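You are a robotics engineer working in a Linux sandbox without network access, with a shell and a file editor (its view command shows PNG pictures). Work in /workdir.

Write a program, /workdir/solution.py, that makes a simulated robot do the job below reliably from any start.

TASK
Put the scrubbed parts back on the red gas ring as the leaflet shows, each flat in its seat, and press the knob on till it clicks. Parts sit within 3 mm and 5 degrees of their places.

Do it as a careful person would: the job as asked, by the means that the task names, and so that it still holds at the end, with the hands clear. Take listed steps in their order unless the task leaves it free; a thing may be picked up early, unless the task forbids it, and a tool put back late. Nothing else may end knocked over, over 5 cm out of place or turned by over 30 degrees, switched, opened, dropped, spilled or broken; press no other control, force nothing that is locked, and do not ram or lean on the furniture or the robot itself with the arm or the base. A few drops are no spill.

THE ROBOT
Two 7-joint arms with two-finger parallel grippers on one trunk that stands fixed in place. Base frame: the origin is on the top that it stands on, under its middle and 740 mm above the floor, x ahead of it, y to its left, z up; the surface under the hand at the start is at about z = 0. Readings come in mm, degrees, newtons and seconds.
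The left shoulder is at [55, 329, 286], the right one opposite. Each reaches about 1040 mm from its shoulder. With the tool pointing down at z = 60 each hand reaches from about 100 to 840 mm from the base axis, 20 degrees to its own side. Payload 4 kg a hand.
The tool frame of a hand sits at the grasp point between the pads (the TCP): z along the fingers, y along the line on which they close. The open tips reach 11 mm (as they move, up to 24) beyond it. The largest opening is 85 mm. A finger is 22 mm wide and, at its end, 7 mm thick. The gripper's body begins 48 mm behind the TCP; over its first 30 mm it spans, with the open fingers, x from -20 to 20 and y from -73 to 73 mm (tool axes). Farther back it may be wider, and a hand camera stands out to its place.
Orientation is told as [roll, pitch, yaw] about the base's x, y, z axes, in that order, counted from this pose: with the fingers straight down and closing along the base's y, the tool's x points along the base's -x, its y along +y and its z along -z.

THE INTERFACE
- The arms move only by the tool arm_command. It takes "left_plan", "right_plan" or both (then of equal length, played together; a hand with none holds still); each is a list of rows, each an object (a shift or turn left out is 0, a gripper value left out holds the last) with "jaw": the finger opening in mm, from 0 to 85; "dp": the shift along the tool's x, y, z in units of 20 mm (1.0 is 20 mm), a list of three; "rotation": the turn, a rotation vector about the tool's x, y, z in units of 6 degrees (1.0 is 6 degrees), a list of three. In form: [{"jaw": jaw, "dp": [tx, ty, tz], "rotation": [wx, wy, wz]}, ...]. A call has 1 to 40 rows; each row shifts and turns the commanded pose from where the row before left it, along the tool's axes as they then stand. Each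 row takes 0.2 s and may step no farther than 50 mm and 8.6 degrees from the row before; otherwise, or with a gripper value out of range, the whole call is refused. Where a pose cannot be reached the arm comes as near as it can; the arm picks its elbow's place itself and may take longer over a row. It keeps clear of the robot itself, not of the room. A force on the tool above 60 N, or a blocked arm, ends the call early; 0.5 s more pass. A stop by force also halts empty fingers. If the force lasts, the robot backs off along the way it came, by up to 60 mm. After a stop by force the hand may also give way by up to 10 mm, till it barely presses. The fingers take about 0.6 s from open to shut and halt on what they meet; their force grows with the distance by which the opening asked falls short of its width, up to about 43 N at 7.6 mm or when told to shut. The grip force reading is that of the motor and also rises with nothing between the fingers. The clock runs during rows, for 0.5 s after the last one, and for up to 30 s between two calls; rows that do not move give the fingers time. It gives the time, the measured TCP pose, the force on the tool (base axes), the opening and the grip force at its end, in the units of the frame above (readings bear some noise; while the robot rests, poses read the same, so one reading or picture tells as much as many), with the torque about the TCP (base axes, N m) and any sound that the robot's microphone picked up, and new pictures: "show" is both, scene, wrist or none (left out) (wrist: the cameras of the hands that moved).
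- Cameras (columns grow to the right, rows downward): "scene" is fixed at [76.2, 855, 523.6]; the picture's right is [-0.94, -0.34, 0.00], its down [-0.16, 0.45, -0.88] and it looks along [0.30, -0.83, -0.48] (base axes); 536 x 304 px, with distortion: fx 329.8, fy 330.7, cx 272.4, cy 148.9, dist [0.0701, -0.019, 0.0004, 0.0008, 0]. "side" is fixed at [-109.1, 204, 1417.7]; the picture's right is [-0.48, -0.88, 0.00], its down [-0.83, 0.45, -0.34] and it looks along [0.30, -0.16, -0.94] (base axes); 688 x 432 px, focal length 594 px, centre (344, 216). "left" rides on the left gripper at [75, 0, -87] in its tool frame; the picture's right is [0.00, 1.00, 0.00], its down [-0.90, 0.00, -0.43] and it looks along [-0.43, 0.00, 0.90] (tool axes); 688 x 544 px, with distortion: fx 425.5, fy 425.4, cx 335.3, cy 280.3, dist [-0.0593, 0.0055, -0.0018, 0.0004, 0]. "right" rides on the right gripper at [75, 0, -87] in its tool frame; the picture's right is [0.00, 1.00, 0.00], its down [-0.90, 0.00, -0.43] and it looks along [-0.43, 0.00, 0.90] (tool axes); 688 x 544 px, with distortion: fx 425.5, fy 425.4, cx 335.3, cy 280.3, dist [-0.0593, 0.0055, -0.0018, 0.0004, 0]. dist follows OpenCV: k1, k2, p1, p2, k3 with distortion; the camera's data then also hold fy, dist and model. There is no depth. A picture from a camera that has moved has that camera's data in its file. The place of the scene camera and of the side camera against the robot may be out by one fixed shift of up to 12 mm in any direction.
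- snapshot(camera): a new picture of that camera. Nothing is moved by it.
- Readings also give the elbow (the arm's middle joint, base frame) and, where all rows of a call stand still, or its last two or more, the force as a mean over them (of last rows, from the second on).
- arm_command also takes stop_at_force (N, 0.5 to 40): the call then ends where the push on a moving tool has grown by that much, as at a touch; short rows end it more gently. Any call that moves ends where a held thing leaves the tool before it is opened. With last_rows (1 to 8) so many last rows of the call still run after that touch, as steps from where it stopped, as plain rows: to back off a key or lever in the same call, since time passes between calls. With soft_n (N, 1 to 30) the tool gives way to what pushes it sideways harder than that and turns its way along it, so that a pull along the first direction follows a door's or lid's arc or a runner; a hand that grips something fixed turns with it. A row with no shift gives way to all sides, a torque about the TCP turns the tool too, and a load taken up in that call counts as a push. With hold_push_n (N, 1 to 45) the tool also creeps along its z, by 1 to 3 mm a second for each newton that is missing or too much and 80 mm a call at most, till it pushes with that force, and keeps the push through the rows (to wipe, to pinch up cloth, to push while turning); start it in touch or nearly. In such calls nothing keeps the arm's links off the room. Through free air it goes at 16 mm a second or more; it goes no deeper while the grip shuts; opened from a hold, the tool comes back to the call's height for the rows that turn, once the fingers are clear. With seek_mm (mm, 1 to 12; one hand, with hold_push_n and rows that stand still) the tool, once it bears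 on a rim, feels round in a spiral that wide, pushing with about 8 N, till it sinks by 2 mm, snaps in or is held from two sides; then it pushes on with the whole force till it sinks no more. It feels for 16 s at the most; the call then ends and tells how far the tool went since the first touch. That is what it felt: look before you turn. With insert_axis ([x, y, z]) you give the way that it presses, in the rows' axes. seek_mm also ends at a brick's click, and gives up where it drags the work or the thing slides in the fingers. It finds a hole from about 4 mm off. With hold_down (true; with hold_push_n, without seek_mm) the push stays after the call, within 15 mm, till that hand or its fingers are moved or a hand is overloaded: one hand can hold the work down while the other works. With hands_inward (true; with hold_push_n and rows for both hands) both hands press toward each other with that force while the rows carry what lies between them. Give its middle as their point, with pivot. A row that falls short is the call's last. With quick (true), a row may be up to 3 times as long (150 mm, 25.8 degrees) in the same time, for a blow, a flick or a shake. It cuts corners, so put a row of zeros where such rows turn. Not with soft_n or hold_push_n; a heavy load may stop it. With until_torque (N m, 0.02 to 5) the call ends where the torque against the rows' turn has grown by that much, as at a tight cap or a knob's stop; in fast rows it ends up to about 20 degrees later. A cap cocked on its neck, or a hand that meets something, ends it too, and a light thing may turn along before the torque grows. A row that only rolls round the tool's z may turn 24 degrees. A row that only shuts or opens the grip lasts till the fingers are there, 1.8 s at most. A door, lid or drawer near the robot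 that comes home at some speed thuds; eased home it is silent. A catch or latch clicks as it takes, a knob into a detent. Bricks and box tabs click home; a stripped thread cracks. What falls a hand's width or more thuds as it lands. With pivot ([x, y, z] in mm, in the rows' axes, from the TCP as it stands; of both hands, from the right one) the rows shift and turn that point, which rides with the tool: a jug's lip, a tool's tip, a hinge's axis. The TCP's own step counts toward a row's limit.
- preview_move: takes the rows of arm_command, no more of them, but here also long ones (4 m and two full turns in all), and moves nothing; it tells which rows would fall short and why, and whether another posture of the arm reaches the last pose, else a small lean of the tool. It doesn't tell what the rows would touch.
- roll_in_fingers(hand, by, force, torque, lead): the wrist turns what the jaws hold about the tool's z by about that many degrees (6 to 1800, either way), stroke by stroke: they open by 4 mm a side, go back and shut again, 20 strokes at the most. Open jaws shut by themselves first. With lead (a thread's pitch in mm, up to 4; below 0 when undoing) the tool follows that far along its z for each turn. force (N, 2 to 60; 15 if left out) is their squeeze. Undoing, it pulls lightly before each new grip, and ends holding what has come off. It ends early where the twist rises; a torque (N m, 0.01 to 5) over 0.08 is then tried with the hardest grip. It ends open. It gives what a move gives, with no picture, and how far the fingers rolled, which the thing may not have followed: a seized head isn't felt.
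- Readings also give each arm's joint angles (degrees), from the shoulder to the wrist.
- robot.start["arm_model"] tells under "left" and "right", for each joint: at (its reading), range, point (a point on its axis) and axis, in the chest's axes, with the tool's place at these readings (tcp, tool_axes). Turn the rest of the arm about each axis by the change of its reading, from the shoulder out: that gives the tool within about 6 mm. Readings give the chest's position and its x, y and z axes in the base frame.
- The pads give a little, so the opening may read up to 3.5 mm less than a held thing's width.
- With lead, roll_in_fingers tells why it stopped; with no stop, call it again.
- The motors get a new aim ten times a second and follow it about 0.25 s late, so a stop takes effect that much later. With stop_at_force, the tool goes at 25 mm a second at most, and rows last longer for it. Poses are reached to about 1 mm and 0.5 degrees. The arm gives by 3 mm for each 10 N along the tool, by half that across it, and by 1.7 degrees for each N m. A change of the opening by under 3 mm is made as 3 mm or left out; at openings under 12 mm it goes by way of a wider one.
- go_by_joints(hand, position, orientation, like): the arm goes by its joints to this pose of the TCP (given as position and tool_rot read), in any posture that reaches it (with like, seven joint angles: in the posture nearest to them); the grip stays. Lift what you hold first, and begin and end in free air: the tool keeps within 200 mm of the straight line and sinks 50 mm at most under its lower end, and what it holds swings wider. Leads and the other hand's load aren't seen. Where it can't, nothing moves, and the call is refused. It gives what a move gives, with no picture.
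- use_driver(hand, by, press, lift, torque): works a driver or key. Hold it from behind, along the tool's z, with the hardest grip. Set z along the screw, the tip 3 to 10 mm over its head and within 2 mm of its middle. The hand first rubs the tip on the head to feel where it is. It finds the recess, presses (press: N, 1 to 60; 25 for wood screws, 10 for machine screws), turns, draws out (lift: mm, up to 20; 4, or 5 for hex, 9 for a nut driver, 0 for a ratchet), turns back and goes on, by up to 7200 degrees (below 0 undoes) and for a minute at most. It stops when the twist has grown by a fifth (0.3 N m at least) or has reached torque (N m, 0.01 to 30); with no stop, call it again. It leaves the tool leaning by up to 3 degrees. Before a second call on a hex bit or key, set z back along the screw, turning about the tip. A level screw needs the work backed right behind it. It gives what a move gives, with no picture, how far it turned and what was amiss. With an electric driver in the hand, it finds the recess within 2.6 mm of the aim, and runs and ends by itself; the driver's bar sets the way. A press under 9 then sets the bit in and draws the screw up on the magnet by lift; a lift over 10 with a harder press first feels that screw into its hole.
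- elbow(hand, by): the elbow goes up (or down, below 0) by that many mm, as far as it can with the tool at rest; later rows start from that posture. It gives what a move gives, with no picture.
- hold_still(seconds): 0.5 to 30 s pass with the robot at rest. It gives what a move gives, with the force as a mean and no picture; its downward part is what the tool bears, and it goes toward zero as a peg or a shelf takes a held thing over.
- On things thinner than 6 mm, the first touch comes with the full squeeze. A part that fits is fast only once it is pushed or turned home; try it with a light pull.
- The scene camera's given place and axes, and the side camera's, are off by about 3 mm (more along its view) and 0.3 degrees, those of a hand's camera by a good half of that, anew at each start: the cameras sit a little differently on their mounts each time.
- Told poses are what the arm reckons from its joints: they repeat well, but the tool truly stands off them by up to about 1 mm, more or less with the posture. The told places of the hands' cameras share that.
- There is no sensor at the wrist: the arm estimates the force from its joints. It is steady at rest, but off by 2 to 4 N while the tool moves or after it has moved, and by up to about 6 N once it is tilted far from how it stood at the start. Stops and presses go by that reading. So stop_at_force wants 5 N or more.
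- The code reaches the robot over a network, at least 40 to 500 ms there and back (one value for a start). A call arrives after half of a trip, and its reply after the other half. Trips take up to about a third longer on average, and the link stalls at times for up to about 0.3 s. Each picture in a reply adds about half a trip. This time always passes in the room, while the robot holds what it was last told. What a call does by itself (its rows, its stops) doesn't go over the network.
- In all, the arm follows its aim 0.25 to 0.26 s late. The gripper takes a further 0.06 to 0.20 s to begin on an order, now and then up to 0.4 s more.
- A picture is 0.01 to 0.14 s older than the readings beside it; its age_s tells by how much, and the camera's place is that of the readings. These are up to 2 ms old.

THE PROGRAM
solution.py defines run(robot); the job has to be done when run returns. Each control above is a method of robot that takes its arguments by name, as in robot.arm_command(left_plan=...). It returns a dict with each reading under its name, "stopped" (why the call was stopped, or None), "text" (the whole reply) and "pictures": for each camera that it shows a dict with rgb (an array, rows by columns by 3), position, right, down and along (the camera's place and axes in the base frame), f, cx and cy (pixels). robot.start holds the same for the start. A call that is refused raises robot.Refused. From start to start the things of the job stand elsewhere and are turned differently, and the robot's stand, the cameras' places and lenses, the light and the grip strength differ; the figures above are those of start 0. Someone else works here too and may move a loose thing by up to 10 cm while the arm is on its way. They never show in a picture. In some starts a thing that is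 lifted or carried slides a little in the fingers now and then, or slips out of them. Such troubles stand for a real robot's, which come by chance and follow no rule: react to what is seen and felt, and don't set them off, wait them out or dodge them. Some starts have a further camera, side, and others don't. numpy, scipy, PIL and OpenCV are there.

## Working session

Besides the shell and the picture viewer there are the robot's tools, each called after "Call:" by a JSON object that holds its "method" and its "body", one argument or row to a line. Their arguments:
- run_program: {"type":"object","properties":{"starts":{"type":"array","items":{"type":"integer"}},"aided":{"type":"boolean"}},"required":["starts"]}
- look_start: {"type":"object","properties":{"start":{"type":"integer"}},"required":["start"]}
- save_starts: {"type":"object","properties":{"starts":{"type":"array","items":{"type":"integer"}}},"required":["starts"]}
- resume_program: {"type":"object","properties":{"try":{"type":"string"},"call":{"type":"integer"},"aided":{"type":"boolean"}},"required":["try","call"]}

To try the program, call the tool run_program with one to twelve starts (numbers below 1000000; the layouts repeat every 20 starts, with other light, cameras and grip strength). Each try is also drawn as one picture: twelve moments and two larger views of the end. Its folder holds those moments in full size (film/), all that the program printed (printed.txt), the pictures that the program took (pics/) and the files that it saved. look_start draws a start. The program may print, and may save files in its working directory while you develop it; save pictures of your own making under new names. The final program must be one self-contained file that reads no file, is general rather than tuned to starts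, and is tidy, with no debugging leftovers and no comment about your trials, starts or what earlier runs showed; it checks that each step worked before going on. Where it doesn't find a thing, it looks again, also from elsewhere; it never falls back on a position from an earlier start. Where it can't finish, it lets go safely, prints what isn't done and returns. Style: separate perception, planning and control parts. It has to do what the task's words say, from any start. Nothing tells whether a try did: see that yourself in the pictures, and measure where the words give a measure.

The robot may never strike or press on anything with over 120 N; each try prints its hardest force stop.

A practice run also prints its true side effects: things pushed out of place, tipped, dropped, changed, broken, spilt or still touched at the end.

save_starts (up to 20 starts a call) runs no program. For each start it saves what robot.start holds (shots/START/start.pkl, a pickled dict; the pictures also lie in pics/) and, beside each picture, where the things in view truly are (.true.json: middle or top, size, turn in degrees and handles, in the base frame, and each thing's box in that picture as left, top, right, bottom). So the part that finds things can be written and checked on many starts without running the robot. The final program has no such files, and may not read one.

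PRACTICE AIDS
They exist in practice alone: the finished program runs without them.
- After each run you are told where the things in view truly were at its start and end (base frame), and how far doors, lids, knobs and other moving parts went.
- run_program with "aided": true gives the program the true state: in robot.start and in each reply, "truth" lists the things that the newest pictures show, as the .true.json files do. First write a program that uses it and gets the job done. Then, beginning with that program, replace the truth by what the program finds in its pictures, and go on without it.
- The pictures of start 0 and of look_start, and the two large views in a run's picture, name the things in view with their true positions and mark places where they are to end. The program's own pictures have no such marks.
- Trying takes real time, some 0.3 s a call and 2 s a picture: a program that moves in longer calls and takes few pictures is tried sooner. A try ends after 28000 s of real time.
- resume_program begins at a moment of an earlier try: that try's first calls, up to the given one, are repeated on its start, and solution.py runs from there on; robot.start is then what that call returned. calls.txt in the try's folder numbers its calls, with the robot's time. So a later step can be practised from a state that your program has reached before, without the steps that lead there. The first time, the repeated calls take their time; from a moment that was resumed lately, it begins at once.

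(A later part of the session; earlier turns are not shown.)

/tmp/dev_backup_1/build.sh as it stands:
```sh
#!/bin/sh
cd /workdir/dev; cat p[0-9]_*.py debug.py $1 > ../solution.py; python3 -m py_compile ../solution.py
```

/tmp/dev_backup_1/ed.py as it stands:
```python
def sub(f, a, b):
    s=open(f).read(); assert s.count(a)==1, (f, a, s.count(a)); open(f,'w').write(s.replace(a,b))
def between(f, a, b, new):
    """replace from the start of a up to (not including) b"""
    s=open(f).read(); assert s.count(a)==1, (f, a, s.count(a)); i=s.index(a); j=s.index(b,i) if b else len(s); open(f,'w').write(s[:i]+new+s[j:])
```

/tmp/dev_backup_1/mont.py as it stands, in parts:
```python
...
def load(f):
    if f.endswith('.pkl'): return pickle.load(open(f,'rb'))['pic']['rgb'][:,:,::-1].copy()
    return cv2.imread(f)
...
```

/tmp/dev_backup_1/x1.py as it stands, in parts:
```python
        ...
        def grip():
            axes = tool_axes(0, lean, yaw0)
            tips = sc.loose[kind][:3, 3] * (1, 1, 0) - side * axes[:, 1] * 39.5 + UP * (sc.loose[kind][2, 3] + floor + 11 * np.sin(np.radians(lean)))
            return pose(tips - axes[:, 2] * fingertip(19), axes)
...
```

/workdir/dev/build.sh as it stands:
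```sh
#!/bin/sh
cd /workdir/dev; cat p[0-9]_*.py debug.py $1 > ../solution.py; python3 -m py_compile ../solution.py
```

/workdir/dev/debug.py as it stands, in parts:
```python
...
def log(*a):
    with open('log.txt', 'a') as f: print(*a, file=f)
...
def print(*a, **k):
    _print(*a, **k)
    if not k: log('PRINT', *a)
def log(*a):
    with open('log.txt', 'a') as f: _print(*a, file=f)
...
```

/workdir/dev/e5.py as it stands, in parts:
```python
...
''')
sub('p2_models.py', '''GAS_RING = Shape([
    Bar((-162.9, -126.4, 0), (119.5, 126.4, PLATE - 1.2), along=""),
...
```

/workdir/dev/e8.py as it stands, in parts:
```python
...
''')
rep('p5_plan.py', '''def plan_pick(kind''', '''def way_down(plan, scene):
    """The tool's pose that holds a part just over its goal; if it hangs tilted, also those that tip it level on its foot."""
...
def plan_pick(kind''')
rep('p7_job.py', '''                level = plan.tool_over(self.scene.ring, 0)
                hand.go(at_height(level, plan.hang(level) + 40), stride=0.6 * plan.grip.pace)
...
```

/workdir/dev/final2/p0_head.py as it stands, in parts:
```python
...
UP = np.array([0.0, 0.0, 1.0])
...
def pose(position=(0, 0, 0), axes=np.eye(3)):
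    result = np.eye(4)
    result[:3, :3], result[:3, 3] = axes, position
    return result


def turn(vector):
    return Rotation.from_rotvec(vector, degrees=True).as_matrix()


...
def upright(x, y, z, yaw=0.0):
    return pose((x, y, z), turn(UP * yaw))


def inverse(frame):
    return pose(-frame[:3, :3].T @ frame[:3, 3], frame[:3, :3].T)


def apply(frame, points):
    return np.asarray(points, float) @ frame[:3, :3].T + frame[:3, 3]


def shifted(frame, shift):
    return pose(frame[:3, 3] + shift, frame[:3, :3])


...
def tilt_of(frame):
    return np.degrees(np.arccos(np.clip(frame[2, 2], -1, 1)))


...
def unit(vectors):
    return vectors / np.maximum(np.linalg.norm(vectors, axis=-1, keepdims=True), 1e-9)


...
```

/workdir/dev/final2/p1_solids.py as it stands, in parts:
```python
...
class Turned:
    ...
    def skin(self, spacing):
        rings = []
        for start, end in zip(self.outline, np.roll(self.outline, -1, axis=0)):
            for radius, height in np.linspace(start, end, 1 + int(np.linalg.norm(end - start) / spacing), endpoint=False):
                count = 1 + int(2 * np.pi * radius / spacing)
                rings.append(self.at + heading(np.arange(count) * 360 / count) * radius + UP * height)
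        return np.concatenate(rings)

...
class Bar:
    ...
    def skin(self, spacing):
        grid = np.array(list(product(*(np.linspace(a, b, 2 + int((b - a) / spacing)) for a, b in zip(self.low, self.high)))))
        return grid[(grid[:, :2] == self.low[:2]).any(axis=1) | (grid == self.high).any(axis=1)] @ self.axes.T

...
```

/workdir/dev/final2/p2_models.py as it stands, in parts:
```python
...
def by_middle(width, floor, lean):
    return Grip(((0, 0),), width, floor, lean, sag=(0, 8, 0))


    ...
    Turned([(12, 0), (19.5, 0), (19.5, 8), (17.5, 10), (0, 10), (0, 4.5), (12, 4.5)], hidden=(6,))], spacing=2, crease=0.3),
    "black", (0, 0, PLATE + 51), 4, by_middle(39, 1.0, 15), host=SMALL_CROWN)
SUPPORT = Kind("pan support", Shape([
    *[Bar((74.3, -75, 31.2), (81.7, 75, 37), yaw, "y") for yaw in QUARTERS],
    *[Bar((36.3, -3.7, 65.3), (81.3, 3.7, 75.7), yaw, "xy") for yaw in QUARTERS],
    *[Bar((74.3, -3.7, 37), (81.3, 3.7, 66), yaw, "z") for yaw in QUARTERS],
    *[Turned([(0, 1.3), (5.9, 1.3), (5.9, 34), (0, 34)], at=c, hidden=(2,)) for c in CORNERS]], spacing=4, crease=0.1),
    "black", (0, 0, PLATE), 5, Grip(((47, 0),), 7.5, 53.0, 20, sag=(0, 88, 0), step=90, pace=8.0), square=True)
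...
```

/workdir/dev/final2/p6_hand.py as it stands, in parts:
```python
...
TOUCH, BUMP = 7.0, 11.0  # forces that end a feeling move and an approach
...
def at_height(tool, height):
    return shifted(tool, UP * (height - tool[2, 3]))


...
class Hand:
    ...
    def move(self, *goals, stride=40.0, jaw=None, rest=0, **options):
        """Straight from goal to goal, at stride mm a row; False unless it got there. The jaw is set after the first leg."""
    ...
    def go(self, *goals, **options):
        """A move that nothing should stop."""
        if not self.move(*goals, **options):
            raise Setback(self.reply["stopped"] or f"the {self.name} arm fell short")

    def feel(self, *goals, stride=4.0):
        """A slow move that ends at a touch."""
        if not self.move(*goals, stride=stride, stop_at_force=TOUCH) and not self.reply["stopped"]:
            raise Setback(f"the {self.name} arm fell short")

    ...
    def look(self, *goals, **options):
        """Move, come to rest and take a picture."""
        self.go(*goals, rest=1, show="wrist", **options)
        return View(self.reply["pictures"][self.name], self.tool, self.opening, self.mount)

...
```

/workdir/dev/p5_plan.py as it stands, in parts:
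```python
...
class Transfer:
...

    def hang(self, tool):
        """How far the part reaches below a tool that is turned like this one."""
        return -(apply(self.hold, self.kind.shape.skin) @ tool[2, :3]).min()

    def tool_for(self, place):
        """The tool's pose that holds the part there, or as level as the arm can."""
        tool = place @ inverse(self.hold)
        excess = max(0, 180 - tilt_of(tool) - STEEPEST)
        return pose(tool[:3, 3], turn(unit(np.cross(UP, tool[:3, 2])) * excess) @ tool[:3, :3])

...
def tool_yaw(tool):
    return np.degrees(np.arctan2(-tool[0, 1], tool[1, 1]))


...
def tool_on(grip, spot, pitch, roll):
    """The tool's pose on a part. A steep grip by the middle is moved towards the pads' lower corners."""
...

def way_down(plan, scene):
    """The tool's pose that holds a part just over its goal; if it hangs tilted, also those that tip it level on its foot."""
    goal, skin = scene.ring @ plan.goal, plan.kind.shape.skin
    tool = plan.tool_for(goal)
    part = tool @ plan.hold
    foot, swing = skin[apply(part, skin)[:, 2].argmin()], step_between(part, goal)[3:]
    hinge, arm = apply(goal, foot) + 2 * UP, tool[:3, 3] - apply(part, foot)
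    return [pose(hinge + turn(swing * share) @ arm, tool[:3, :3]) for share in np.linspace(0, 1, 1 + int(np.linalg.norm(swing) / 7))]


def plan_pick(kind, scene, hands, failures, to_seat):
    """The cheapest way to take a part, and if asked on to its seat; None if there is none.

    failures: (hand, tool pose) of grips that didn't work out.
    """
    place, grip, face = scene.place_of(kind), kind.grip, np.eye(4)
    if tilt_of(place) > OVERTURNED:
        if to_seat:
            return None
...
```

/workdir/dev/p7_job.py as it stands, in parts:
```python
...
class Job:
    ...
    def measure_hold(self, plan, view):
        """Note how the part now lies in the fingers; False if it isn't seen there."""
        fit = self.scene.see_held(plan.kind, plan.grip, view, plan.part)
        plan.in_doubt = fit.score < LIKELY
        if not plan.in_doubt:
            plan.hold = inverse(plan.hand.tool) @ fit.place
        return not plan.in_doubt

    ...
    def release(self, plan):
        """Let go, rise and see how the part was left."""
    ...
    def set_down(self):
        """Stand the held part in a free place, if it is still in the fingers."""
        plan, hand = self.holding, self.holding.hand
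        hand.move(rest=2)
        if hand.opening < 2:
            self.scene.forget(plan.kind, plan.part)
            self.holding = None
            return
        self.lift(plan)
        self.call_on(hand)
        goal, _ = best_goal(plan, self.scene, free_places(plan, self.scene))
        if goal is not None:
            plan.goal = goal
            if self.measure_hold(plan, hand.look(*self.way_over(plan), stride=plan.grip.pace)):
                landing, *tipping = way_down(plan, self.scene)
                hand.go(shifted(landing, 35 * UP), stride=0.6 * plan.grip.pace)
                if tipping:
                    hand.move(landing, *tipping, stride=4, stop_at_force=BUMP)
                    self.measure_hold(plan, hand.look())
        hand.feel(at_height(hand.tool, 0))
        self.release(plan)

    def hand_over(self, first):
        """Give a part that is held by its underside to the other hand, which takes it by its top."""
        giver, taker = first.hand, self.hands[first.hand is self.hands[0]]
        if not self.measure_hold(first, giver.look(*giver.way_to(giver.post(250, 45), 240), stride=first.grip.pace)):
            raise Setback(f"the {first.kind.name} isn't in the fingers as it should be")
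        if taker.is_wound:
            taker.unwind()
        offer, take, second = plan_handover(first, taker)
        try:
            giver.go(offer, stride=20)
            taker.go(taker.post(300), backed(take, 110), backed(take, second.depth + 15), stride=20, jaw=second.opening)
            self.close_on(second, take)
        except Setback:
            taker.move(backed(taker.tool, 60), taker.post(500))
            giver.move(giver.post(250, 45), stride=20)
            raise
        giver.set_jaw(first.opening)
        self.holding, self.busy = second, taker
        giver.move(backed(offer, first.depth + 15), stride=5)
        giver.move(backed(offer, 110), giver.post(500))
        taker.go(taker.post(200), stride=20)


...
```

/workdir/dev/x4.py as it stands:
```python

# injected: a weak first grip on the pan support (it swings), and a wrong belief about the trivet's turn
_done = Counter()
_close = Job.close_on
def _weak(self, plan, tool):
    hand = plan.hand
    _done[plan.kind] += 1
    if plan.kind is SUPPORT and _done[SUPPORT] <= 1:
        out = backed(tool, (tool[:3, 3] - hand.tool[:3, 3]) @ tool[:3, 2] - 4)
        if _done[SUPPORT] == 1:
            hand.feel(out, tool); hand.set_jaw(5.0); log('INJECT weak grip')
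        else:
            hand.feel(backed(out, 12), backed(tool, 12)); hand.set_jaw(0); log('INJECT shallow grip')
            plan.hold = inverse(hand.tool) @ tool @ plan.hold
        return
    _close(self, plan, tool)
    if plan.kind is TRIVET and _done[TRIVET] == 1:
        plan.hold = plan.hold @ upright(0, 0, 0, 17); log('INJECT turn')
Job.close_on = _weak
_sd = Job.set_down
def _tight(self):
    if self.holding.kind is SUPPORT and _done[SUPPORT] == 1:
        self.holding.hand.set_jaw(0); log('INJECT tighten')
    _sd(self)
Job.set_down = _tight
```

```bash
cd /workdir/runs; for r in 026_start121 026_start136; do echo == $r; awk '/== set_down/{f=1} /== inspect|== search/{f=0} f' $r/log.txt | sed -E "s/ J \[[^]]*\]//; s/ err \[[^]]*\]//" | cut -c1-150 | sed -n '8,20p'; done; echo; awk '/== install burner cap/{f=1} /== lower/{f=0} f' 025_start124/log.txt | sed -E "s/ J \[[^]]*\]//" | cut -c1-220; echo;  awk '/== install burner cap/{f=1} /== lower/{f=0} f' 026_start138/log.txt | sed -E "s/ J \[[^]]*\]//" | cut -c1-220; cd 026_start138;  python3 - <<'E'
import pickle,glob
last=None
for f in sorted(glob.glob('v*.pkl')):
    d=pickle.load(open(f,'rb')); t=d['truth'] or []; t=t['things'] if isinstance(t,dict) else t
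    for x in t:
        if x['name']=='burner tray':
            k=(tuple(x['centre']),x.get('yaw'))
            if k!=last: print(f,d['time'],d['hand'],k)
            last=k
E
```

```text
== 026_start121
  [view 63 right t=318.4 cpu=38] TRUE pan support [394.0, -357.0, 222.0] tilt 51
    held pan support 0.76 [ 393.56 -387.14  198.29] yaw -0.47 tilt 50.62 [ 0.02 -8.46 -1.38 -4.92 -0.21 -0.31]
  [r t=328.7 [393.4, -283.5, 185.3] [-0.2, 47.0, -89.8] F [-1.8, 0.1, -1.4] jaw 8.1 11.5   ]
  [r t=333.0 [392.1, -311.9, 142.9] [-0.1, 47.3, -89.8] F [-2.4, -0.2, 1.5] jaw 8.1 11.1 stopped in row 19 (right hand): the force on the tool changed
  [r t=333.8 [392.6, -312.0, 142.9] [0.0, 47.2, -89.8] F [-2.1, 0.0, 0.8] jaw 8.1 11.3   ]
  [view 64 right t=333.8 cpu=42] TRUE pan support [393.0, -285.0, 88.0] tilt 43
    held pan support 0.77 [ 392.88 -311.25   60.58] yaw 0.28 tilt 42.84 [-0.04  9.37 -3.04  7.97  0.19  0.25]
  [r t=338.9 [392.4, -313.0, 142.7] [0.0, 47.2, -89.8] F [-1.5, 0.3, 1.1] jaw 8.1 10.9 stopped in row 2 (right hand): the force on the tool changed by
== release pan support
  [r t=340.1 [392.8, -312.2, 142.5] [0.0, 47.2, -89.8] F [-1.0, -0.3, 3.8] jaw 11.5 0.0   ]
  [r t=342.1 [392.8, -311.9, 173.3] [0.0, 47.2, -89.8] F [-1.6, -1.6, 4.3] jaw 11.5 0.1   ]
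  [r t=343.6 [392.8, -313.3, 203.1] [0.1, 47.1, -89.8] F [-0.7, 0.4, 3.1] jaw 84.7 0.1   ]
  [view 65 right t=343.6 cpu=46] TRUE pan support [393.0, -328.0, 42.0] tilt 0
== 026_start136
  [view 63 right t=327.8 cpu=41] TRUE pan support [304.0, -334.0, 240.0] tilt 45
    held pan support 0.75 [ 303.44 -362.03  213.26] yaw -0.26 tilt 45.02 [-0.14 -0.26  0.22  0.01 -0.02 -0.03]
  [r t=334.3 [304.0, -281.0, 176.7] [-0.2, 47.0, -90.4] F [-0.6, -0.7, -4.5] jaw 8.1 13.4   ]
  [r t=342.5 [305.4, -352.6, 73.6] [0.1, 47.4, -89.7] F [-0.3, 0.3, -2.2] jaw 8.1 13.9 stopped in row 38 (right hand): the force on the tool changed b
  [r t=343.3 [305.4, -352.3, 73.8] [0.1, 47.4, -89.7] F [-0.4, 0.6, -2.5] jaw 8.1 13.6   ]
  [view 64 right t=343.3 cpu=42] TRUE pan support [305.0, -297.0, 42.0] tilt 0
    held pan support 0.79 [ 304.73 -297.89    3.79] yaw 0.05 tilt 0.05 [-0.09 56.19  5.46 44.48  0.1  -0.1 ]
  [r t=348.8 [305.6, -352.3, 73.7] [0.1, 47.4, -89.7] F [-0.3, -0.7, -2.6] jaw 8.1 13.7 stopped in row 2 (right hand): the force on the tool changed b
== release pan support
  [r t=350.0 [305.5, -352.2, 73.8] [0.4, 46.9, -89.5] F [-1.3, -0.4, 0.0] jaw 11.5 0.0   ]
  [r t=352.0 [305.3, -352.4, 103.8] [0.4, 46.9, -89.4] F [0.1, 0.1, -1.1] jaw 11.5 0.1   ]
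  [r t=353.6 [304.9, -352.3, 135.1] [0.2, 47.2, -89.6] F [-1.4, -0.2, -0.9] jaw 84.7 0.0   ]
  [view 65 right t=353.6 cpu=46] TRUE pan support [305.0, -297.0, 42.0] tilt 0

== install burner cap
PLAN burner cap left part [430.54 398.     3.21] yaw -0.10 tilt 0.06 tool yaw 55 slant 0 lean 0 open 50.0 True 0.1s
  [l t=244.2 [431.5, 398.4, 130.9] [0.1, 0.2, 54.7] err [0.9, 0.3, 0.9, -0.1, 0.2, -0.2] F [0.4, 2.2, 1.0] jaw 49.9 0.1   ]
  [view 51 left t=244.2 cpu=28] TRUE burner cap [430.0, 398.0, 9.0] tilt 0
    fit burner cap 0.75 0.68 34 [430.35 398.11   2.62] yaw -0.10 tilt 0.04 [-0.2   0.11 -0.59  0.01 -0.01 -0.  ]
    fit burner cap 0.68 0.62 30 [430.45 398.25  10.04] yaw 143.06 tilt 179.70 [ 0.1   0.14 -2.58  0.31 -0.13 -0.  ]
  [l t=245.9 [430.2, 397.7, 47.3] [0.0, 0.0, 55.2] err [-0.2, -0.4, 0.1, 0.0, -0.0, 0.3] F [-0.5, -0.2, 0.8] jaw 49.9 0.0   ]
  [view 52 left t=245.9 cpu=29] TRUE burner cap [430.0, 398.0, 9.0] tilt 0
    fit burner cap 0.78 0.7 37 [429.91 398.26   2.71] yaw -0.10 tilt 0.36 [-0.44  0.15  0.09 -0.28  0.14  0.  ]
    fit burner cap 0.66 0.6 28 [429.89 398.23  10.91] yaw 129.20 tilt 178.92 [-0.04 -0.09 -1.79 -0.66  0.3   0.  ]
  [l t=248.0 [430.1, 398.2, 25.8] [0.3, 0.3, 54.6] err [0.1, -0.2, -0.5, 0.2, 0.2, -0.3] F [-0.5, -0.5, -0.1] jaw 49.9 0.1   ]
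  [l t=249.4 [430.0, 398.4, 26.5] [0.0, 0.1, 54.5] err [-0.1, 0.2, 0.7, -0.0, -0.4, -0.1] F [-0.5, -0.9, 3.0] jaw 38.9 28.5   ]
== lift burner cap
  [l t=250.6 [429.9, 398.6, 69.5] [0.0, 0.2, 54.6] err [-0.1, 0.2, -0.4, -0.1, 0.1, 0.1] F [-0.1, -0.3, -1.1] jaw 38.9 28.6   ]
  [view 53 left t=250.6 cpu=29] TRUE burner cap [430.0, 398.0, 52.0] tilt 0
    held burner cap 0.85 [430.11 398.79  46.56] yaw -0.40 tilt 0.11 [ 0.26  0.25  0.63  0.07 -0.06  0.  ]
  [l t=255.5 [376.7, 25.3, 169.9] [-0.1, 0.2, 53.2] err [1.0, 0.4, -0.0, -0.2, -0.0, -0.1] F [1.3, 1.5, -0.1] jaw 38.9 29.0   ]
  [view 54 left t=255.5 cpu=29] TRUE burner cap [377.0, 25.0, 153.0] tilt 0
    held burner cap 0.72 [376.37  25.18 147.11] yaw -1.80 tilt 0.54 [-0.58 -0.28  0.16 -0.38  0.1   0.  ]
    ring 0.73 [-0.2  -0.03  0.13 -0.08 -0.1  -0.07]

== install burner cap
PLAN burner cap left part [361.29 516.35   3.34] yaw 3.38 tilt 0.09 tool yaw 68 slant 0 lean 0 open 50.0 True 0.1s
  [l t=295.6 [362.0, 517.0, 130.2] [0.2, 0.2, 68.3] err [0.6, 0.5, 0.2, -0.0, 0.2, -0.1] F [1.0, 0.7, 2.0] jaw 50.0 0.0   ]
  [view 59 left t=295.6 cpu=25] TRUE burner cap [361.0, 516.0, 9.0] tilt 0
    fit burner cap 0.75 0.68 34 [360.49 516.56   2.78] yaw 3.38 tilt 0.04 [-0.8   0.21 -0.56  0.05 -0.02 -0.  ]
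    fit burner cap 0.68 0.62 30 [360.55 516.68  10.26] yaw 177.57 tilt 179.46 [ 0.06  0.11 -2.52  0.58 -0.01 -0.  ]
  [l t=297.5 [360.4, 516.3, 47.6] [-0.1, 0.0, 68.3] err [-0.1, -0.3, 0.2, -0.0, -0.1, -0.1] F [0.8, 0.3, 1.5] jaw 50.0 0.0   ]
  [view 60 left t=297.5 cpu=25] TRUE burner cap [361.0, 516.0, 9.0] tilt 0
    fit burner cap 0.81 0.72 39 [360.65 516.88   3.18] yaw 3.38 tilt 0.29 [ 0.16  0.32  0.4  -0.23  0.11  0.  ]
    fit burner cap 0.69 0.62 31 [360.61 516.75  11.57] yaw 119.95 tilt 178.88 [-0.06 -0.17 -1.61 -0.72  0.41 -0.  ]
  [l t=299.7 [361.3, 516.5, 26.1] [0.2, 0.3, 68.3] err [0.6, -0.5, -0.7, 0.1, 0.2, -0.1] F [0.5, 0.3, 1.0] jaw 50.0 0.0   ]
  [l t=301.2 [361.5, 516.7, 26.8] [0.1, 0.1, 68.3] err [0.2, 0.2, 0.7, 0.1, -0.2, 0.0] F [1.0, 0.5, 0.4] jaw 38.8 43.9   ]
== lift burner cap
  [l t=302.5 [361.2, 517.1, 70.5] [0.1, 0.1, 68.3] err [-0.3, 0.4, 0.4, 0.0, 0.0, 0.0] F [0.7, 0.2, -0.6] jaw 38.8 44.0   ]
  [view 61 left t=302.5 cpu=25] TRUE burner cap [361.0, 516.0, 53.0] tilt 1
    held burner cap 0.86 [360.74 516.72  47.25] yaw 3.30 tilt 0.74 [-0.4  -0.36  0.32  0.53 -0.71  0.  ]
  [l t=307.8 [321.8, 110.0, 170.1] [0.4, 0.9, 65.6] err [0.4, -0.2, -0.1, -0.2, 0.0, -0.1] F [0.5, 1.0, 1.1] jaw 38.8 43.8   ]
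  [view 62 left t=307.8 cpu=25] TRUE burner cap [321.0, 109.0, 153.0] tilt 0
    held burner cap 0.78 [321.11 109.56 147.19] yaw 0.60 tilt 0.61 [ 0.03  0.16  0.33 -0.32 -0.38  0.  ]
    ring 0.76 [ 0.23 -0.16  0.41 -0.13 -0.17 -0.01]
v001.pkl 35.2 right ((306.0, 425.0, 9.0), -87.0)
v061.pkl 302.5 left ((304.0, 426.0, 9.0), -86.0)
```

```bash
cd /workdir/runs; grep -E -B3 -A1 "INJECT (tighten|weak)" 026_start121/log.txt | sed -E "s/ J \[[^]]*\]//; s/ err \[[^]]*\]//" | cut -c1-140; grep -B1 "== lift pan" 026_start121/log.txt 024_start1*/log.txt | grep jaw | sed -E "s/ J \[[^]]*\]//; s/ err \[[^]]*\]//" | cut -c1-150
cd /workdir/dev; cat > e9.py <<'E'
from ed import *
between('p5_plan.py', 'def way_down(plan', 'def plan_pick(kind', '''def landing_for(plan, scene):
    """The tool's pose that stands a held part at its goal; if the part hangs tilted, that puts its foot there."""
    goal = scene.ring @ plan.goal
    tool = plan.tool_for(goal)
    foot = plan.foot(tool)
    return shifted(tool, apply(goal, foot) - apply(tool @ plan.hold, foot))


def way_to_level(plan):
    """The arc that tips a held part level about the foot that it stands on, while it turns in the fingers."""
    tool, part = plan.hand.tool, plan.part
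    hinge, axis = apply(part, plan.foot(tool)), unit(np.cross(part[:3, 2], UP))
    return [pose(hinge + UP + turn(axis * angle) @ (tool[:3, 3] - hinge), tool[:3, :3])
            for angle in np.linspace(0, tilt_of(part), 8)[1:]]


''')
sub('p5_plan.py', '''    def hang(self, tool):
        """How far the part reaches below a tool that is turned like this one."""
        return -(apply(self.hold, self.kind.shape.skin) @ tool[2, :3]).min()
''', '''    def foot(self, tool):
        """The part's lowest point, in its own axes, in a tool that is turned like this one."""
        return self.kind.shape.skin[apply(tool @ self.hold, self.kind.shape.skin)[:, 2].argmin()]

    def hang(self, tool):
        """How far the part reaches below a tool that is turned like this one."""
        return -apply(self.hold, self.foot(tool)) @ tool[2, :3]
''')
between('p7_job.py', '                landing, *tipping', '    def hand_over', '''                hand.go(shifted(landing_for(plan, self.scene), 35 * UP), stride=0.6 * plan.grip.pace)
        hand.feel(at_height(hand.tool, 0))
        if plan.kind is SUPPORT:
            self.lay_flat(plan)
        self.release(plan)

    def lay_flat(self, plan):
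        """Tip a part that has swung in the fingers onto all its feet, so that it won't fall when it is let go."""
        for _ in range(5):
            if not (self.measure_hold(plan, plan.hand.look()) and 4 < tilt_of(plan.part) < 75):
                return
            plan.hand.move(*way_to_level(plan), stride=4, stop_at_force=BUMP)

''')
sub('p2_models.py', 'by_middle(39, 1.0, 15)', 'by_middle(39, 1.6, 15)')
E
PYTHONPATH=. python3 e9.py; sh build.sh x4.py; sed -n '/def set_down/,/def hand_over/p' p7_job.py
```

```text
    fit pan support 0.4 0.32 17 [ 425.93 -314.43   76.35] yaw -78.87 tilt 179.42 [ 1.01  3.36 -3.27 -0.24 -0.42  0.21]
  [r t=275.4 [432.4, -363.8, 81.4] [0.0, -0.2, -81.3] F [0.7, -0.1, 1.1] jaw 18.9 0.1   ]
  [r t=276.9 [432.3, -363.8, 81.5] [0.0, -0.2, -81.2] F [0.7, 0.4, 1.8] jaw 8.1 10.0   ]
INJECT weak grip
== lift pan support
--
    held pan support 0.7 [388.63 -43.57 209.85] yaw -1.46 tilt 45.87 [ -0.99 -47.53  -4.61 -38.3    1.06   0.21]
PRINT Setback: the pan support can't be seated as it is held
  [r t=306.1 [388.6, -43.2, 287.4] [-0.3, 47.2, -91.8] F [-1.6, -1.0, -1.1] jaw 8.1 10.7   ]
INJECT tighten
== set_down
026_start121/log.txt-  [r t=307.1 [388.6, -43.2, 287.4] [-0.3, 47.2, -91.8] F [-1.7, -1.0, -1.1] jaw 8.1 10.4   ]
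026_start121/log.txt-  [r t=380.2 [393.5, -374.8, 81.3] [0.2, -0.3, -89.7] F [-0.1, -1.0, 1.0] jaw 7.8 29.2   ]
024_start120/log.txt-  [r t=280.6 [468.2, -349.4, 81.4] [-0.1, 0.2, -75.9] F [0.9, 1.1, -0.4] jaw 7.6 22.6   ]
024_start127/log.txt-  [r t=331.7 [455.5, -243.6, 80.7] [0.0, -0.3, -75.7] F [-0.9, 0.4, -1.2] jaw 7.5 26.9   ]
024_start137/log.txt-  [r t=431.1 [399.4, -296.3, 81.1] [-0.2, -0.1, -82.3] F [-1.1, 1.4, 1.6] jaw 7.6 43.7   ]
    def set_down(self):
        """Stand the held part in a free place, if it is still in the fingers."""
        plan, hand = self.holding, self.holding.hand
        hand.move(rest=2)
        if hand.opening < 2:
            self.scene.forget(plan.kind, plan.part)
            self.holding = None
            return
        self.lift(plan)
        self.call_on(hand)
        goal, _ = best_goal(plan, self.scene, free_places(plan, self.scene))
        if goal is not None:
            plan.goal = goal
            if self.measure_hold(plan, hand.look(*self.way_over(plan), stride=plan.grip.pace)):
                hand.go(shifted(landing_for(plan, self.scene), 35 * UP), stride=0.6 * plan.grip.pace)
        hand.feel(at_height(hand.tool, 0))
        if plan.kind is SUPPORT:
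            self.lay_flat(plan)
        self.release(plan)

    def lay_flat(self, plan):
        """Tip a part that has swung in the fingers onto all its feet, so that it won't fall when it is let go."""
        for _ in range(5):
            if not (self.measure_hold(plan, plan.hand.look()) and 4 < tilt_of(plan.part) < 75):
                return
            plan.hand.move(*way_to_level(plan), stride=4, stop_at_force=BUMP)

    def hand_over(self, first):
```

```bash
cd /workdir/dev; cat > x5.py <<'E'

# injected: a full grip on the pan support that leaves it hanging tilted
_done = Counter()
_pp = plan_pick
def plan_pick(kind, scene, hands, failures, to_seat):
    global STEEPEST
    STEEPEST = 47
    p = _pp(kind, scene, hands, failures, to_seat)
    _done[kind] += 1
    if kind is SUPPORT and _done[kind] == 1:
        p.take = upright(0, 0, 0, 90 * round(tool_yaw(p.take) / 90)) @ tool_on(kind.grip, kind.grip.spots[0], 42, 0)
        p.hold = inverse(p.take); STEEPEST = 0; log('INJECT tilt')
    return p
E
sh build.sh x5.py
```

```text
(no output)
```

Call:
{"method": "run_program", "body": {
  "starts": [121,122,136,138],
  "aided": true
}}

```text
start 121: the program ran to its end; ended at 503 s after 190 calls; force stops 0; side effects: none; picture: runs/027_start121/film.png
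truly, at the start (base frame, mm): gas ring middle [377.0, 15.0, 40.0], turned -92.0 degrees; drip dish middle [423.0, 292.0, 11.0], turned -88.0 degrees; burner base middle [246.0, 262.0, 22.0], turned -88.0 degrees; large crown middle [240.0, -281.0, 13.0], turned -81.0 degrees; cover ring middle [259.0, -405.0, 9.0], turned -81.0 degrees; small crown middle [467.0, 416.0, 17.0], turned -88.0 degrees; burner cap middle [402.0, 414.0, 9.0], turned -88.0 degrees; pan support middle [425.0, -318.0, 42.0], turned -81.0 degrees; pot trivet middle [257.0, 380.0, 12.0], turned -88.0 degrees; control knob middle [345.0, 413.0, 14.0], turned -88.0 degrees; gas ring leaflet middle [649.0, -14.0, 133.0], turned -90.0 degrees; burner tray middle [344.0, 325.0, 9.0], turned -88.0 degrees; trivet tray middle [354.0, -329.0, 7.0], turned -81.0 degrees
truly, at the end (base frame, mm): gas ring middle [377.0, 15.0, 40.0], turned -92.0 degrees; drip dish middle [392.0, 14.0, 69.0], turned -92.0 degrees; burner base middle [391.0, 14.0, 84.0], turned -92.0 degrees; large crown middle [391.0, 14.0, 94.0], turned -90.0 degrees; cover ring middle [392.0, 14.0, 104.0], turned -92.0 degrees; small crown middle [391.0, 15.0, 105.0], turned -92.0 degrees; burner cap middle [391.0, 14.0, 118.0], turned -83.0 degrees; pan support middle [392.0, 14.0, 100.0], turned -92.0 degrees; pot trivet middle [392.0, 15.0, 140.0], turned -92.0 degrees; control knob middle [261.0, 18.0, 72.0], turned -92.0 degrees; orange cloth middle [363.0, -570.0, 26.0], its own corners [[437.0, -607.0, 3.0], [354.0, -523.0, 3.0], [266.0, -515.0, 3.0], [362.0, -694.0, 3.0]], 28% lying open; trivet tray middle [354.0, -329.0, 7.0], turned -81.0 degrees; burner tray middle [344.0, 325.0, 9.0], turned -89.0 degrees; soap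 box middle [230.0, -740.0, 17.0], turned -86.0 degrees; steel wool box middle [140.0, -740.0, 20.0], turned -93.0 degrees; polish tin middle [50.0, -750.0, 16.0], turned -90.0 degrees
Setback: the pan support can't be seated as it is held
All parts are seated and the knob has clicked on.

start 122: the program ran to its end; ended at 517 s after 189 calls; force stops 0; side effects: none; picture: runs/027_start122/film.png
truly, at the start (base frame, mm): gas ring middle [384.0, 108.0, 40.0], turned -89.0 degrees; drip dish middle [419.0, 378.0, 11.0], turned -94.0 degrees; burner base middle [240.0, 364.0, 22.0], turned -94.0 degrees; large crown middle [236.0, -186.0, 13.0], turned -76.0 degrees; cover ring middle [267.0, -307.0, 9.0], turned -76.0 degrees; small crown middle [474.0, 498.0, 17.0], turned -94.0 degrees; burner cap middle [409.0, 502.0, 9.0], turned -94.0 degrees; pan support middle [423.0, -205.0, 42.0], turned -76.0 degrees; pot trivet middle [262.0, 481.0, 12.0], turned -94.0 degrees; control knob middle [352.0, 505.0, 14.0], turned -94.0 degrees; gas ring leaflet middle [649.0, 86.0, 133.0], turned -90.0 degrees; trivet tray middle [354.0, -223.0, 7.0], turned -76.0 degrees; burner tray middle [343.0, 418.0, 9.0], turned -94.0 degrees
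truly, at the end (base frame, mm): gas ring middle [384.0, 108.0, 40.0], turned -89.0 degrees; drip dish middle [398.0, 109.0, 69.0], turned -88.0 degrees; burner base middle [398.0, 107.0, 84.0], turned -89.0 degrees; large crown middle [398.0, 108.0, 94.0], turned -90.0 degrees; cover ring middle [398.0, 108.0, 104.0], turned -90.0 degrees; small crown middle [398.0, 108.0, 105.0], turned -89.0 degrees; burner cap middle [399.0, 108.0, 118.0], turned -89.0 degrees; pan support middle [398.0, 108.0, 100.0], turned -179.0 degrees; pot trivet middle [399.0, 108.0, 140.0], turned -88.0 degrees; control knob middle [268.0, 105.0, 72.0], turned -89.0 degrees; orange cloth middle [363.0, -470.0, 26.0], its own corners [[437.0, -507.0, 3.0], [354.0, -423.0, 3.0], [266.0, -415.0, 3.0], [362.0, -594.0, 3.0]], 28% lying open; burner tray middle [343.0, 418.0, 9.0], turned -94.0 degrees; soap box middle [230.0, -640.0, 17.0], turned -86.0 degrees; steel wool box middle [140.0, -640.0, 20.0], turned -93.0 degrees; trivet tray middle [354.0, -224.0, 7.0], turned -75.0 degrees; polish tin middle [50.0, -650.0, 16.0], turned -90.0 degrees
Setback: the pan support can't be seated as it is held
All parts are seated and the knob has clicked on.

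start 136: the program ran to its end; ended at 520 s after 191 calls; force stops 0; side effects: none; picture: runs/027_start136/film.png
truly, at the start (base frame, mm): gas ring middle [349.0, 13.0, 40.0], turned -92.0 degrees; drip dish middle [425.0, 295.0, 11.0], turned -98.0 degrees; burner base middle [245.0, 294.0, 22.0], turned -98.0 degrees; large crown middle [233.0, -250.0, 13.0], turned -84.0 degrees; cover ring middle [247.0, -374.0, 9.0], turned -84.0 degrees; small crown middle [488.0, 411.0, 17.0], turned -98.0 degrees; burner cap middle [424.0, 419.0, 9.0], turned -98.0 degrees; pan support middle [417.0, -294.0, 42.0], turned -84.0 degrees; pot trivet middle [276.0, 409.0, 12.0], turned -98.0 degrees; control knob middle [368.0, 427.0, 14.0], turned -98.0 degrees; burner tray middle [353.0, 340.0, 9.0], turned -98.0 degrees; gas ring leaflet middle [649.0, -14.0, 133.0], turned -90.0 degrees; trivet tray middle [345.0, -302.0, 7.0], turned -84.0 degrees
truly, at the end (base frame, mm): gas ring middle [349.0, 13.0, 40.0], turned -92.0 degrees; drip dish middle [363.0, 13.0, 69.0], turned -92.0 degrees; burner base middle [363.0, 13.0, 84.0], turned -91.0 degrees; large crown middle [363.0, 14.0, 94.0], turned -90.0 degrees; cover ring middle [363.0, 13.0, 104.0], turned -92.0 degrees; small crown middle [363.0, 13.0, 105.0], turned -91.0 degrees; burner cap middle [363.0, 13.0, 118.0], turned -92.0 degrees; pan support middle [363.0, 13.0, 100.0], turned -91.0 degrees; pot trivet middle [364.0, 14.0, 140.0], turned -92.0 degrees; control knob middle [233.0, 17.0, 72.0], turned -92.0 degrees; orange cloth middle [363.0, -570.0, 26.0], its own corners [[437.0, -607.0, 3.0], [354.0, -523.0, 3.0], [266.0, -515.0, 3.0], [362.0, -694.0, 3.0]], 28%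 lying open; burner tray middle [353.0, 340.0, 9.0], turned -98.0 degrees; trivet tray middle [345.0, -302.0, 7.0], turned -84.0 degrees; soap box middle [230.0, -740.0, 17.0], turned -86.0 degrees; steel wool box middle [140.0, -740.0, 20.0], turned -93.0 degrees; polish tin middle [50.0, -750.0, 16.0], turned -90.0 degrees
Setback: the pan support can't be seated as it is held
All parts are seated and the knob has clicked on.

start 138: the program ran to its end; ended at 520 s after 191 calls; force stops 0; side effects: none; picture: runs/027_start138/film.png
truly, at the start (base frame, mm): gas ring middle [307.0, 109.0, 40.0], turned -89.0 degrees; drip dish middle [386.0, 394.0, 11.0], turned -87.0 degrees; burner base middle [210.0, 359.0, 22.0], turned -87.0 degrees; large crown middle [218.0, -177.0, 13.0], turned -80.0 degrees; cover ring middle [241.0, -299.0, 9.0], turned -80.0 degrees; small crown middle [425.0, 520.0, 17.0], turned -87.0 degrees; burner cap middle [361.0, 516.0, 9.0], turned -87.0 degrees; pan support middle [404.0, -208.0, 42.0], turned -80.0 degrees; pot trivet middle [218.0, 477.0, 12.0], turned -87.0 degrees; control knob middle [304.0, 513.0, 14.0], turned -87.0 degrees; gas ring leaflet middle [599.0, 86.0, 133.0], turned -90.0 degrees; trivet tray middle [333.0, -221.0, 7.0], turned -80.0 degrees; burner tray middle [306.0, 425.0, 9.0], turned -87.0 degrees
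truly, at the end (base frame, mm): gas ring middle [307.0, 109.0, 40.0], turned -89.0 degrees; drip dish middle [320.0, 110.0, 69.0], turned -88.0 degrees; burner base middle [321.0, 109.0, 84.0], turned -89.0 degrees; large crown middle [323.0, 109.0, 94.0], turned -88.0 degrees; cover ring middle [323.0, 109.0, 104.0], turned -90.0 degrees; small crown middle [321.0, 110.0, 105.0], turned -89.0 degrees; burner cap middle [320.0, 109.0, 118.0], turned -89.0 degrees; pan support middle [320.0, 110.0, 100.0], turned -89.0 degrees; pot trivet middle [321.0, 110.0, 140.0], turned -89.0 degrees; control knob middle [191.0, 108.0, 72.0], turned -89.0 degrees; orange cloth middle [313.0, -470.0, 26.0], its own corners [[387.0, -507.0, 3.0], [304.0, -423.0, 3.0], [216.0, -415.0, 3.0], [312.0, -594.0, 3.0]], 28% lying open; burner tray middle [306.0, 425.0, 9.0], turned -87.0 degrees; soap box middle [180.0, -640.0, 17.0], turned -86.0 degrees; trivet tray middle [333.0, -221.0, 7.0], turned -80.0 degrees; steel wool box middle [90.0, -640.0, 20.0], turned -93.0 degrees; brown carton left top flap middle [145.0, -820.0, 8.0], turned to 0.0 degrees (shut 90.0, open 0.0)
truly, parts that move: brown carton left top flap turns from 90 (shut) to 0 (open) degrees: 0 at the start, 0 to 0 on the way, 0 at the end
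Setback: the pan support can't be seated as it is held
All parts are seated and the knob has clicked on.
```

```bash
cd /workdir/runs; for r in 027_start*; do echo == $r; awk '/== set_down/{f=1} /== inspect|== search/{f=0} f' $r/log.txt | sed -E "s/ J \[[^]]*\]//; s/ err \[[^]]*\]//; s/ \(right hand.*//" | grep -v " held " | cut -c1-125 | sed -n '7,22p'; done
```

```text
== 027_start121
  [view 63 right t=312.7 cpu=36] TRUE pan support [392.0, -401.0, 202.0] tilt 73
  [r t=321.2 [391.5, -220.9, 207.3] [-0.3, 0.2, -90.0] F [0.0, -0.6, -3.4] jaw 8.1 29.7   ]
  [r t=324.1 [391.4, -219.8, 171.8] [-0.4, 0.1, -90.1] F [0.0, 0.0, -3.4] jaw 8.1 30.0 stopped in row 11
  [r t=324.9 [391.0, -221.2, 171.7] [-0.4, 0.1, -90.1] F [-0.2, 0.8, -3.4] jaw 8.1 29.3   ]
  [view 64 right t=324.9 cpu=36] TRUE pan support [391.0, -221.0, 96.0] tilt 70
  [r t=333.1 [391.0, -266.1, 171.2] [-0.4, 0.0, -90.1] F [-0.5, -0.1, -4.1] jaw 8.1 29.7 stopped in row 14
  [r t=333.9 [391.2, -265.7, 171.3] [-0.2, 0.4, -90.1] F [-0.9, -0.7, -3.7] jaw 8.1 29.7   ]
  [view 65 right t=333.9 cpu=41] TRUE pan support [392.0, -255.0, 95.0] tilt 59
  [r t=349.0 [391.2, -388.2, 89.8] [-0.4, 0.2, -90.0] F [-0.5, -1.9, -1.5] jaw 8.1 30.1 stopped in row 6
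  [r t=349.8 [391.4, -387.8, 89.9] [-0.4, 0.1, -90.0] F [-0.1, -1.3, -2.5] jaw 8.1 29.4   ]
  [view 66 right t=349.8 cpu=46] TRUE pan support [391.0, -331.0, 42.0] tilt 0
== release pan support
  [r t=355.0 [391.5, -387.8, 89.9] [-0.4, 0.2, -90.0] F [0.0, -0.6, 0.4] jaw 11.5 0.1   ]
  [r t=357.0 [391.4, -387.8, 120.6] [-0.3, 0.2, -90.0] F [-1.6, 0.8, -0.8] jaw 11.5 0.1   ]
  [r t=358.5 [391.2, -388.1, 150.7] [-0.2, 0.1, -90.0] F [-1.2, 0.2, 1.9] jaw 85.1 0.0   ]
  [view 67 right t=358.5 cpu=50] TRUE pan support [392.0, -331.0, 42.0] tilt 0
== 027_start122
  [view 63 right t=320.4 cpu=35] TRUE pan support [339.0, -265.0, 236.0] tilt 73
  [r t=330.3 [463.1, -140.6, 204.3] [0.1, 0.1, -134.7] F [-0.2, 0.0, -4.9] jaw 8.0 37.3   ]
  [r t=333.3 [463.1, -140.0, 169.4] [0.1, 0.0, -134.7] F [-0.8, -1.0, -4.6] jaw 8.0 37.1 stopped in row 11
  [r t=334.3 [463.3, -140.9, 169.5] [0.1, 0.1, -134.7] F [-1.9, -1.1, -3.6] jaw 8.0 37.1   ]
  [view 64 right t=334.3 cpu=35] TRUE pan support [459.0, -146.0, 96.0] tilt 72
  [r t=338.5 [424.0, -179.9, 170.1] [-0.1, 0.3, -134.7] F [-0.4, -0.6, -2.4] jaw 8.0 36.9 stopped in row 17
  [r t=339.4 [424.5, -179.8, 170.1] [0.0, 0.3, -134.7] F [-1.0, -0.9, -2.5] jaw 8.0 36.8   ]
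  [view 65 right t=339.4 cpu=35] TRUE pan support [424.0, -180.0, 96.0] tilt 65
  [r t=354.4 [329.3, -275.3, 96.1] [0.0, 0.7, -134.6] F [-1.1, -1.9, -3.4] jaw 8.0 36.9 stopped in row 4
  [r t=355.2 [329.2, -275.4, 96.6] [0.0, 0.5, -134.6] F [-0.5, -1.5, -3.8] jaw 8.0 36.6   ]
  [view 66 right t=355.2 cpu=40] TRUE pan support [364.0, -240.0, 46.0] tilt 3
== release pan support
  [r t=360.6 [329.3, -275.6, 97.6] [0.0, 0.5, -134.6] F [1.2, -1.3, -0.5] jaw 11.8 0.1   ]
  [r t=362.7 [328.9, -275.6, 128.3] [0.0, 0.5, -134.5] F [-1.2, 0.5, 0.6] jaw 11.8 0.0   ]
  [r t=363.8 [329.6, -276.4, 159.2] [0.1, 0.7, -134.7] F [-1.5, -0.5, -0.2] jaw 84.7 0.1   ]
  [view 67 right t=363.8 cpu=44] TRUE pan support [366.0, -238.0, 42.0] tilt 0
== 027_start136
  [view 63 right t=320.7 cpu=42] TRUE pan support [321.0, -353.0, 234.0] tilt 75
  [r t=330.8 [451.2, -222.9, 204.0] [0.0, -0.1, -135.0] F [-1.1, 0.7, -5.5] jaw 8.1 39.8   ]
  [r t=333.6 [451.6, -223.7, 169.6] [0.0, -0.2, -135.1] F [-0.4, 0.8, -3.9] jaw 8.1 39.0 stopped in row 11
  [r t=334.4 [451.7, -223.7, 170.0] [0.0, -0.1, -135.1] F [-0.4, 0.8, -3.9] jaw 8.1 39.9   ]
  [view 64 right t=334.4 cpu=42] TRUE pan support [446.0, -229.0, 97.0] tilt 75
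  [r t=339.3 [402.1, -271.9, 169.3] [0.0, 0.3, -135.0] F [0.2, 0.7, -4.9] jaw 8.1 40.0 stopped in row 21
  [r t=340.1 [402.3, -271.8, 169.3] [0.0, 0.4, -135.0] F [0.3, 0.7, -3.7] jaw 8.1 39.4   ]
  [view 65 right t=340.1 cpu=42] TRUE pan support [399.0, -275.0, 95.0] tilt 71
  [r t=343.6 [372.5, -301.7, 168.8] [0.1, 0.5, -135.0] F [0.5, 1.9, 3.5] jaw 8.1 40.1 stopped in row 13
  [r t=344.4 [372.8, -301.4, 168.8] [0.1, 0.5, -135.0] F [-0.8, 1.2, 5.5] jaw 8.1 40.0   ]
  [view 66 right t=344.4 cpu=43] TRUE pan support [380.0, -294.0, 94.0] tilt 55
  [r t=357.5 [291.7, -382.2, 89.7] [-0.3, 0.4, -135.0] F [-1.0, 0.7, 1.4] jaw 8.1 39.5 stopped in row 40
  [r t=358.3 [292.6, -381.8, 89.8] [0.0, 0.0, -134.9] F [-1.4, 1.2, 1.9] jaw 8.1 39.6   ]
  [view 67 right t=358.3 cpu=47] TRUE pan support [329.0, -345.0, 42.0] tilt 0
== release pan support
  [r t=363.6 [292.9, -381.9, 89.1] [0.2, 0.5, -134.9] F [-0.6, 0.8, 0.3] jaw 11.5 0.0   ]
== 027_start138
  [view 63 right t=327.0 cpu=24] TRUE pan support [363.0, -259.0, 236.0] tilt 43
  [r t=334.2 [362.6, -188.1, 197.0] [0.1, -0.1, -90.0] F [-0.9, -0.3, -5.2] jaw 8.0 43.7   ]
  [r t=337.2 [362.6, -188.2, 160.6] [0.1, 0.0, -90.0] F [-1.7, -0.1, -3.3] jaw 8.0 44.2 stopped in row 12
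  [r t=338.1 [362.5, -188.3, 160.6] [0.1, 0.0, -90.1] F [-1.7, 0.1, -4.0] jaw 8.0 43.6   ]
  [view 64 right t=338.1 cpu=24] TRUE pan support [363.0, -169.0, 88.0] tilt 43
  [r t=346.0 [362.3, -275.5, 90.2] [-0.1, 0.2, -89.8] F [1.3, 0.1, -2.7] jaw 8.0 44.3 stopped in row 35
  [r t=346.9 [362.5, -275.6, 90.3] [-0.1, 0.1, -89.8] F [1.6, 0.4, -3.5] jaw 8.0 43.6   ]
  [view 65 right t=346.9 cpu=24] TRUE pan support [363.0, -225.0, 42.0] tilt 0
== release pan support
  [r t=352.5 [362.5, -275.5, 90.3] [0.0, -0.3, -89.8] F [0.4, 0.2, 0.1] jaw 11.5 0.1   ]
  [r t=354.6 [362.8, -275.2, 120.9] [0.1, -0.3, -89.8] F [-0.5, 0.8, -2.5] jaw 11.5 0.1   ]
  [r t=356.2 [362.1, -275.2, 150.3] [-0.1, -0.4, -89.9] F [0.0, 0.2, 0.1] jaw 85.0 0.1   ]
  [view 66 right t=356.2 cpu=28] TRUE pan support [362.0, -225.0, 42.0] tilt 0
    fit pan support 0.9 0.8 170 [ 362.04 -225.28    4.  ] yaw 0.20 tilt 0.05 [-0.23  0.06  0.13  0.04  0.02  0.05]
```

```bash
cd /workdir/dev; cat p[0-9]_*.py > ../solution.py; python3 -m py_compile ../solution.py; grep -nE "open\(|pickle|truth|debug|imwrite|INJECT|np\.save|np\.load" ../solution.py; diff final2/solution_final2.py ../solution.py; python3 -m pyflakes ../solution.py 2>&1 | head; md5sum ../solution.py
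```

```text
292c292
<     "black", (0, 0, PLATE + 51), 4, by_middle(39, 1.0, 15), host=SMALL_CROWN)
---
>     "black", (0, 0, PLATE + 51), 4, by_middle(39, 1.6, 15), host=SMALL_CROWN)
715a716,722
>     def find_turn(self, kind, fit, views):
>         """The trivet's rim suits any turn, and its thin spokes guide a fit only from close by: try every turn."""
>         if kind is not TRIVET or fit.score < LIKELY:
>             return fit
>         rivals = [self.fit_part(kind, fit.place @ upright(0, 0, 0, yaw), (0.8, 0.8, 0.8, 2), views) for yaw in range(-45, 45, 5)]
>         return better(fit, max(rivals, key=lambda rival: rival.merit))
> 
784a792
>         fit = self.find_turn(kind, fit, views)
794c802
<         fit = fit_shape(kind.shape, guess, (2, 2, 1, 2, 2, spin), [view], others)
---
>         fit = self.find_turn(kind, fit_shape(kind.shape, guess, (2, 2, 1, 2, 2, spin), [view], others), [view])
803c811,812
<         return fits[0] if fits[0].score > max(fit.score + 0.02, SURE) else fit
---
>         rival = self.find_turn(kind, fits[0], [view])
>         return rival if rival.score > max(fit.score + 0.02, SURE) else fit
808c817
<         fit = self.fit_part(kind, guess, (2, 1.5, min(3, 100 / kind.radius), 2), views)
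---
>         fit = self.find_turn(kind, self.fit_part(kind, guess, (2, 1.5, min(3, 100 / kind.radius), 2), views), views)
861a871,874
>     def foot(self, tool):
>         """The part's lowest point, in its own axes, in a tool that is turned like this one."""
>         return self.kind.shape.skin[apply(tool @ self.hold, self.kind.shape.skin)[:, 2].argmin()]
> 
864c877
<         return -(apply(self.hold, self.kind.shape.skin) @ tool[2, :3]).min()
---
>         return -apply(self.hold, self.foot(tool)) @ tool[2, :3]
1000a1014,1029
> def landing_for(plan, scene):
>     """The tool's pose that stands a held part at its goal; if the part hangs tilted, that puts its foot there."""
>     goal = scene.ring @ plan.goal
>     tool = plan.tool_for(goal)
>     foot = plan.foot(tool)
>     return shifted(tool, apply(goal, foot) - apply(tool @ plan.hold, foot))
> 
> 
> def way_to_level(plan):
>     """The arc that tips a held part level about the foot that it stands on, while it turns in the fingers."""
>     tool, part = plan.hand.tool, plan.part
>     hinge, axis = apply(part, plan.foot(tool)), unit(np.cross(part[:3, 2], UP))
>     return [pose(hinge + UP + turn(axis * angle) @ (tool[:3, 3] - hinge), tool[:3, :3])
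>             for angle in np.linspace(0, tilt_of(part), 8)[1:]]
> 
> 
1495,1496c1524
<                 level = plan.tool_over(self.scene.ring, 0)
<                 hand.go(at_height(level, plan.hang(level) + 40), stride=0.6 * plan.grip.pace)
---
>                 hand.go(shifted(landing_for(plan, self.scene), 35 * UP), stride=0.6 * plan.grip.pace)
1497a1526,1527
>         if plan.kind is SUPPORT:
>             self.lay_flat(plan)
1498a1529,1535
> 
>     def lay_flat(self, plan):
>         """Tip a part that has swung in the fingers onto all its feet, so that it won't fall when it is let go."""
>         for _ in range(5):
>             if not (self.measure_hold(plan, plan.hand.look()) and 4 < tilt_of(plan.part) < 75):
>                 return
>             plan.hand.move(*way_to_level(plan), stride=4, stop_at_force=BUMP)
python3.13: No module named pyflakes
9a9db61752c13587114dc7b398603215  ../solution.py
```

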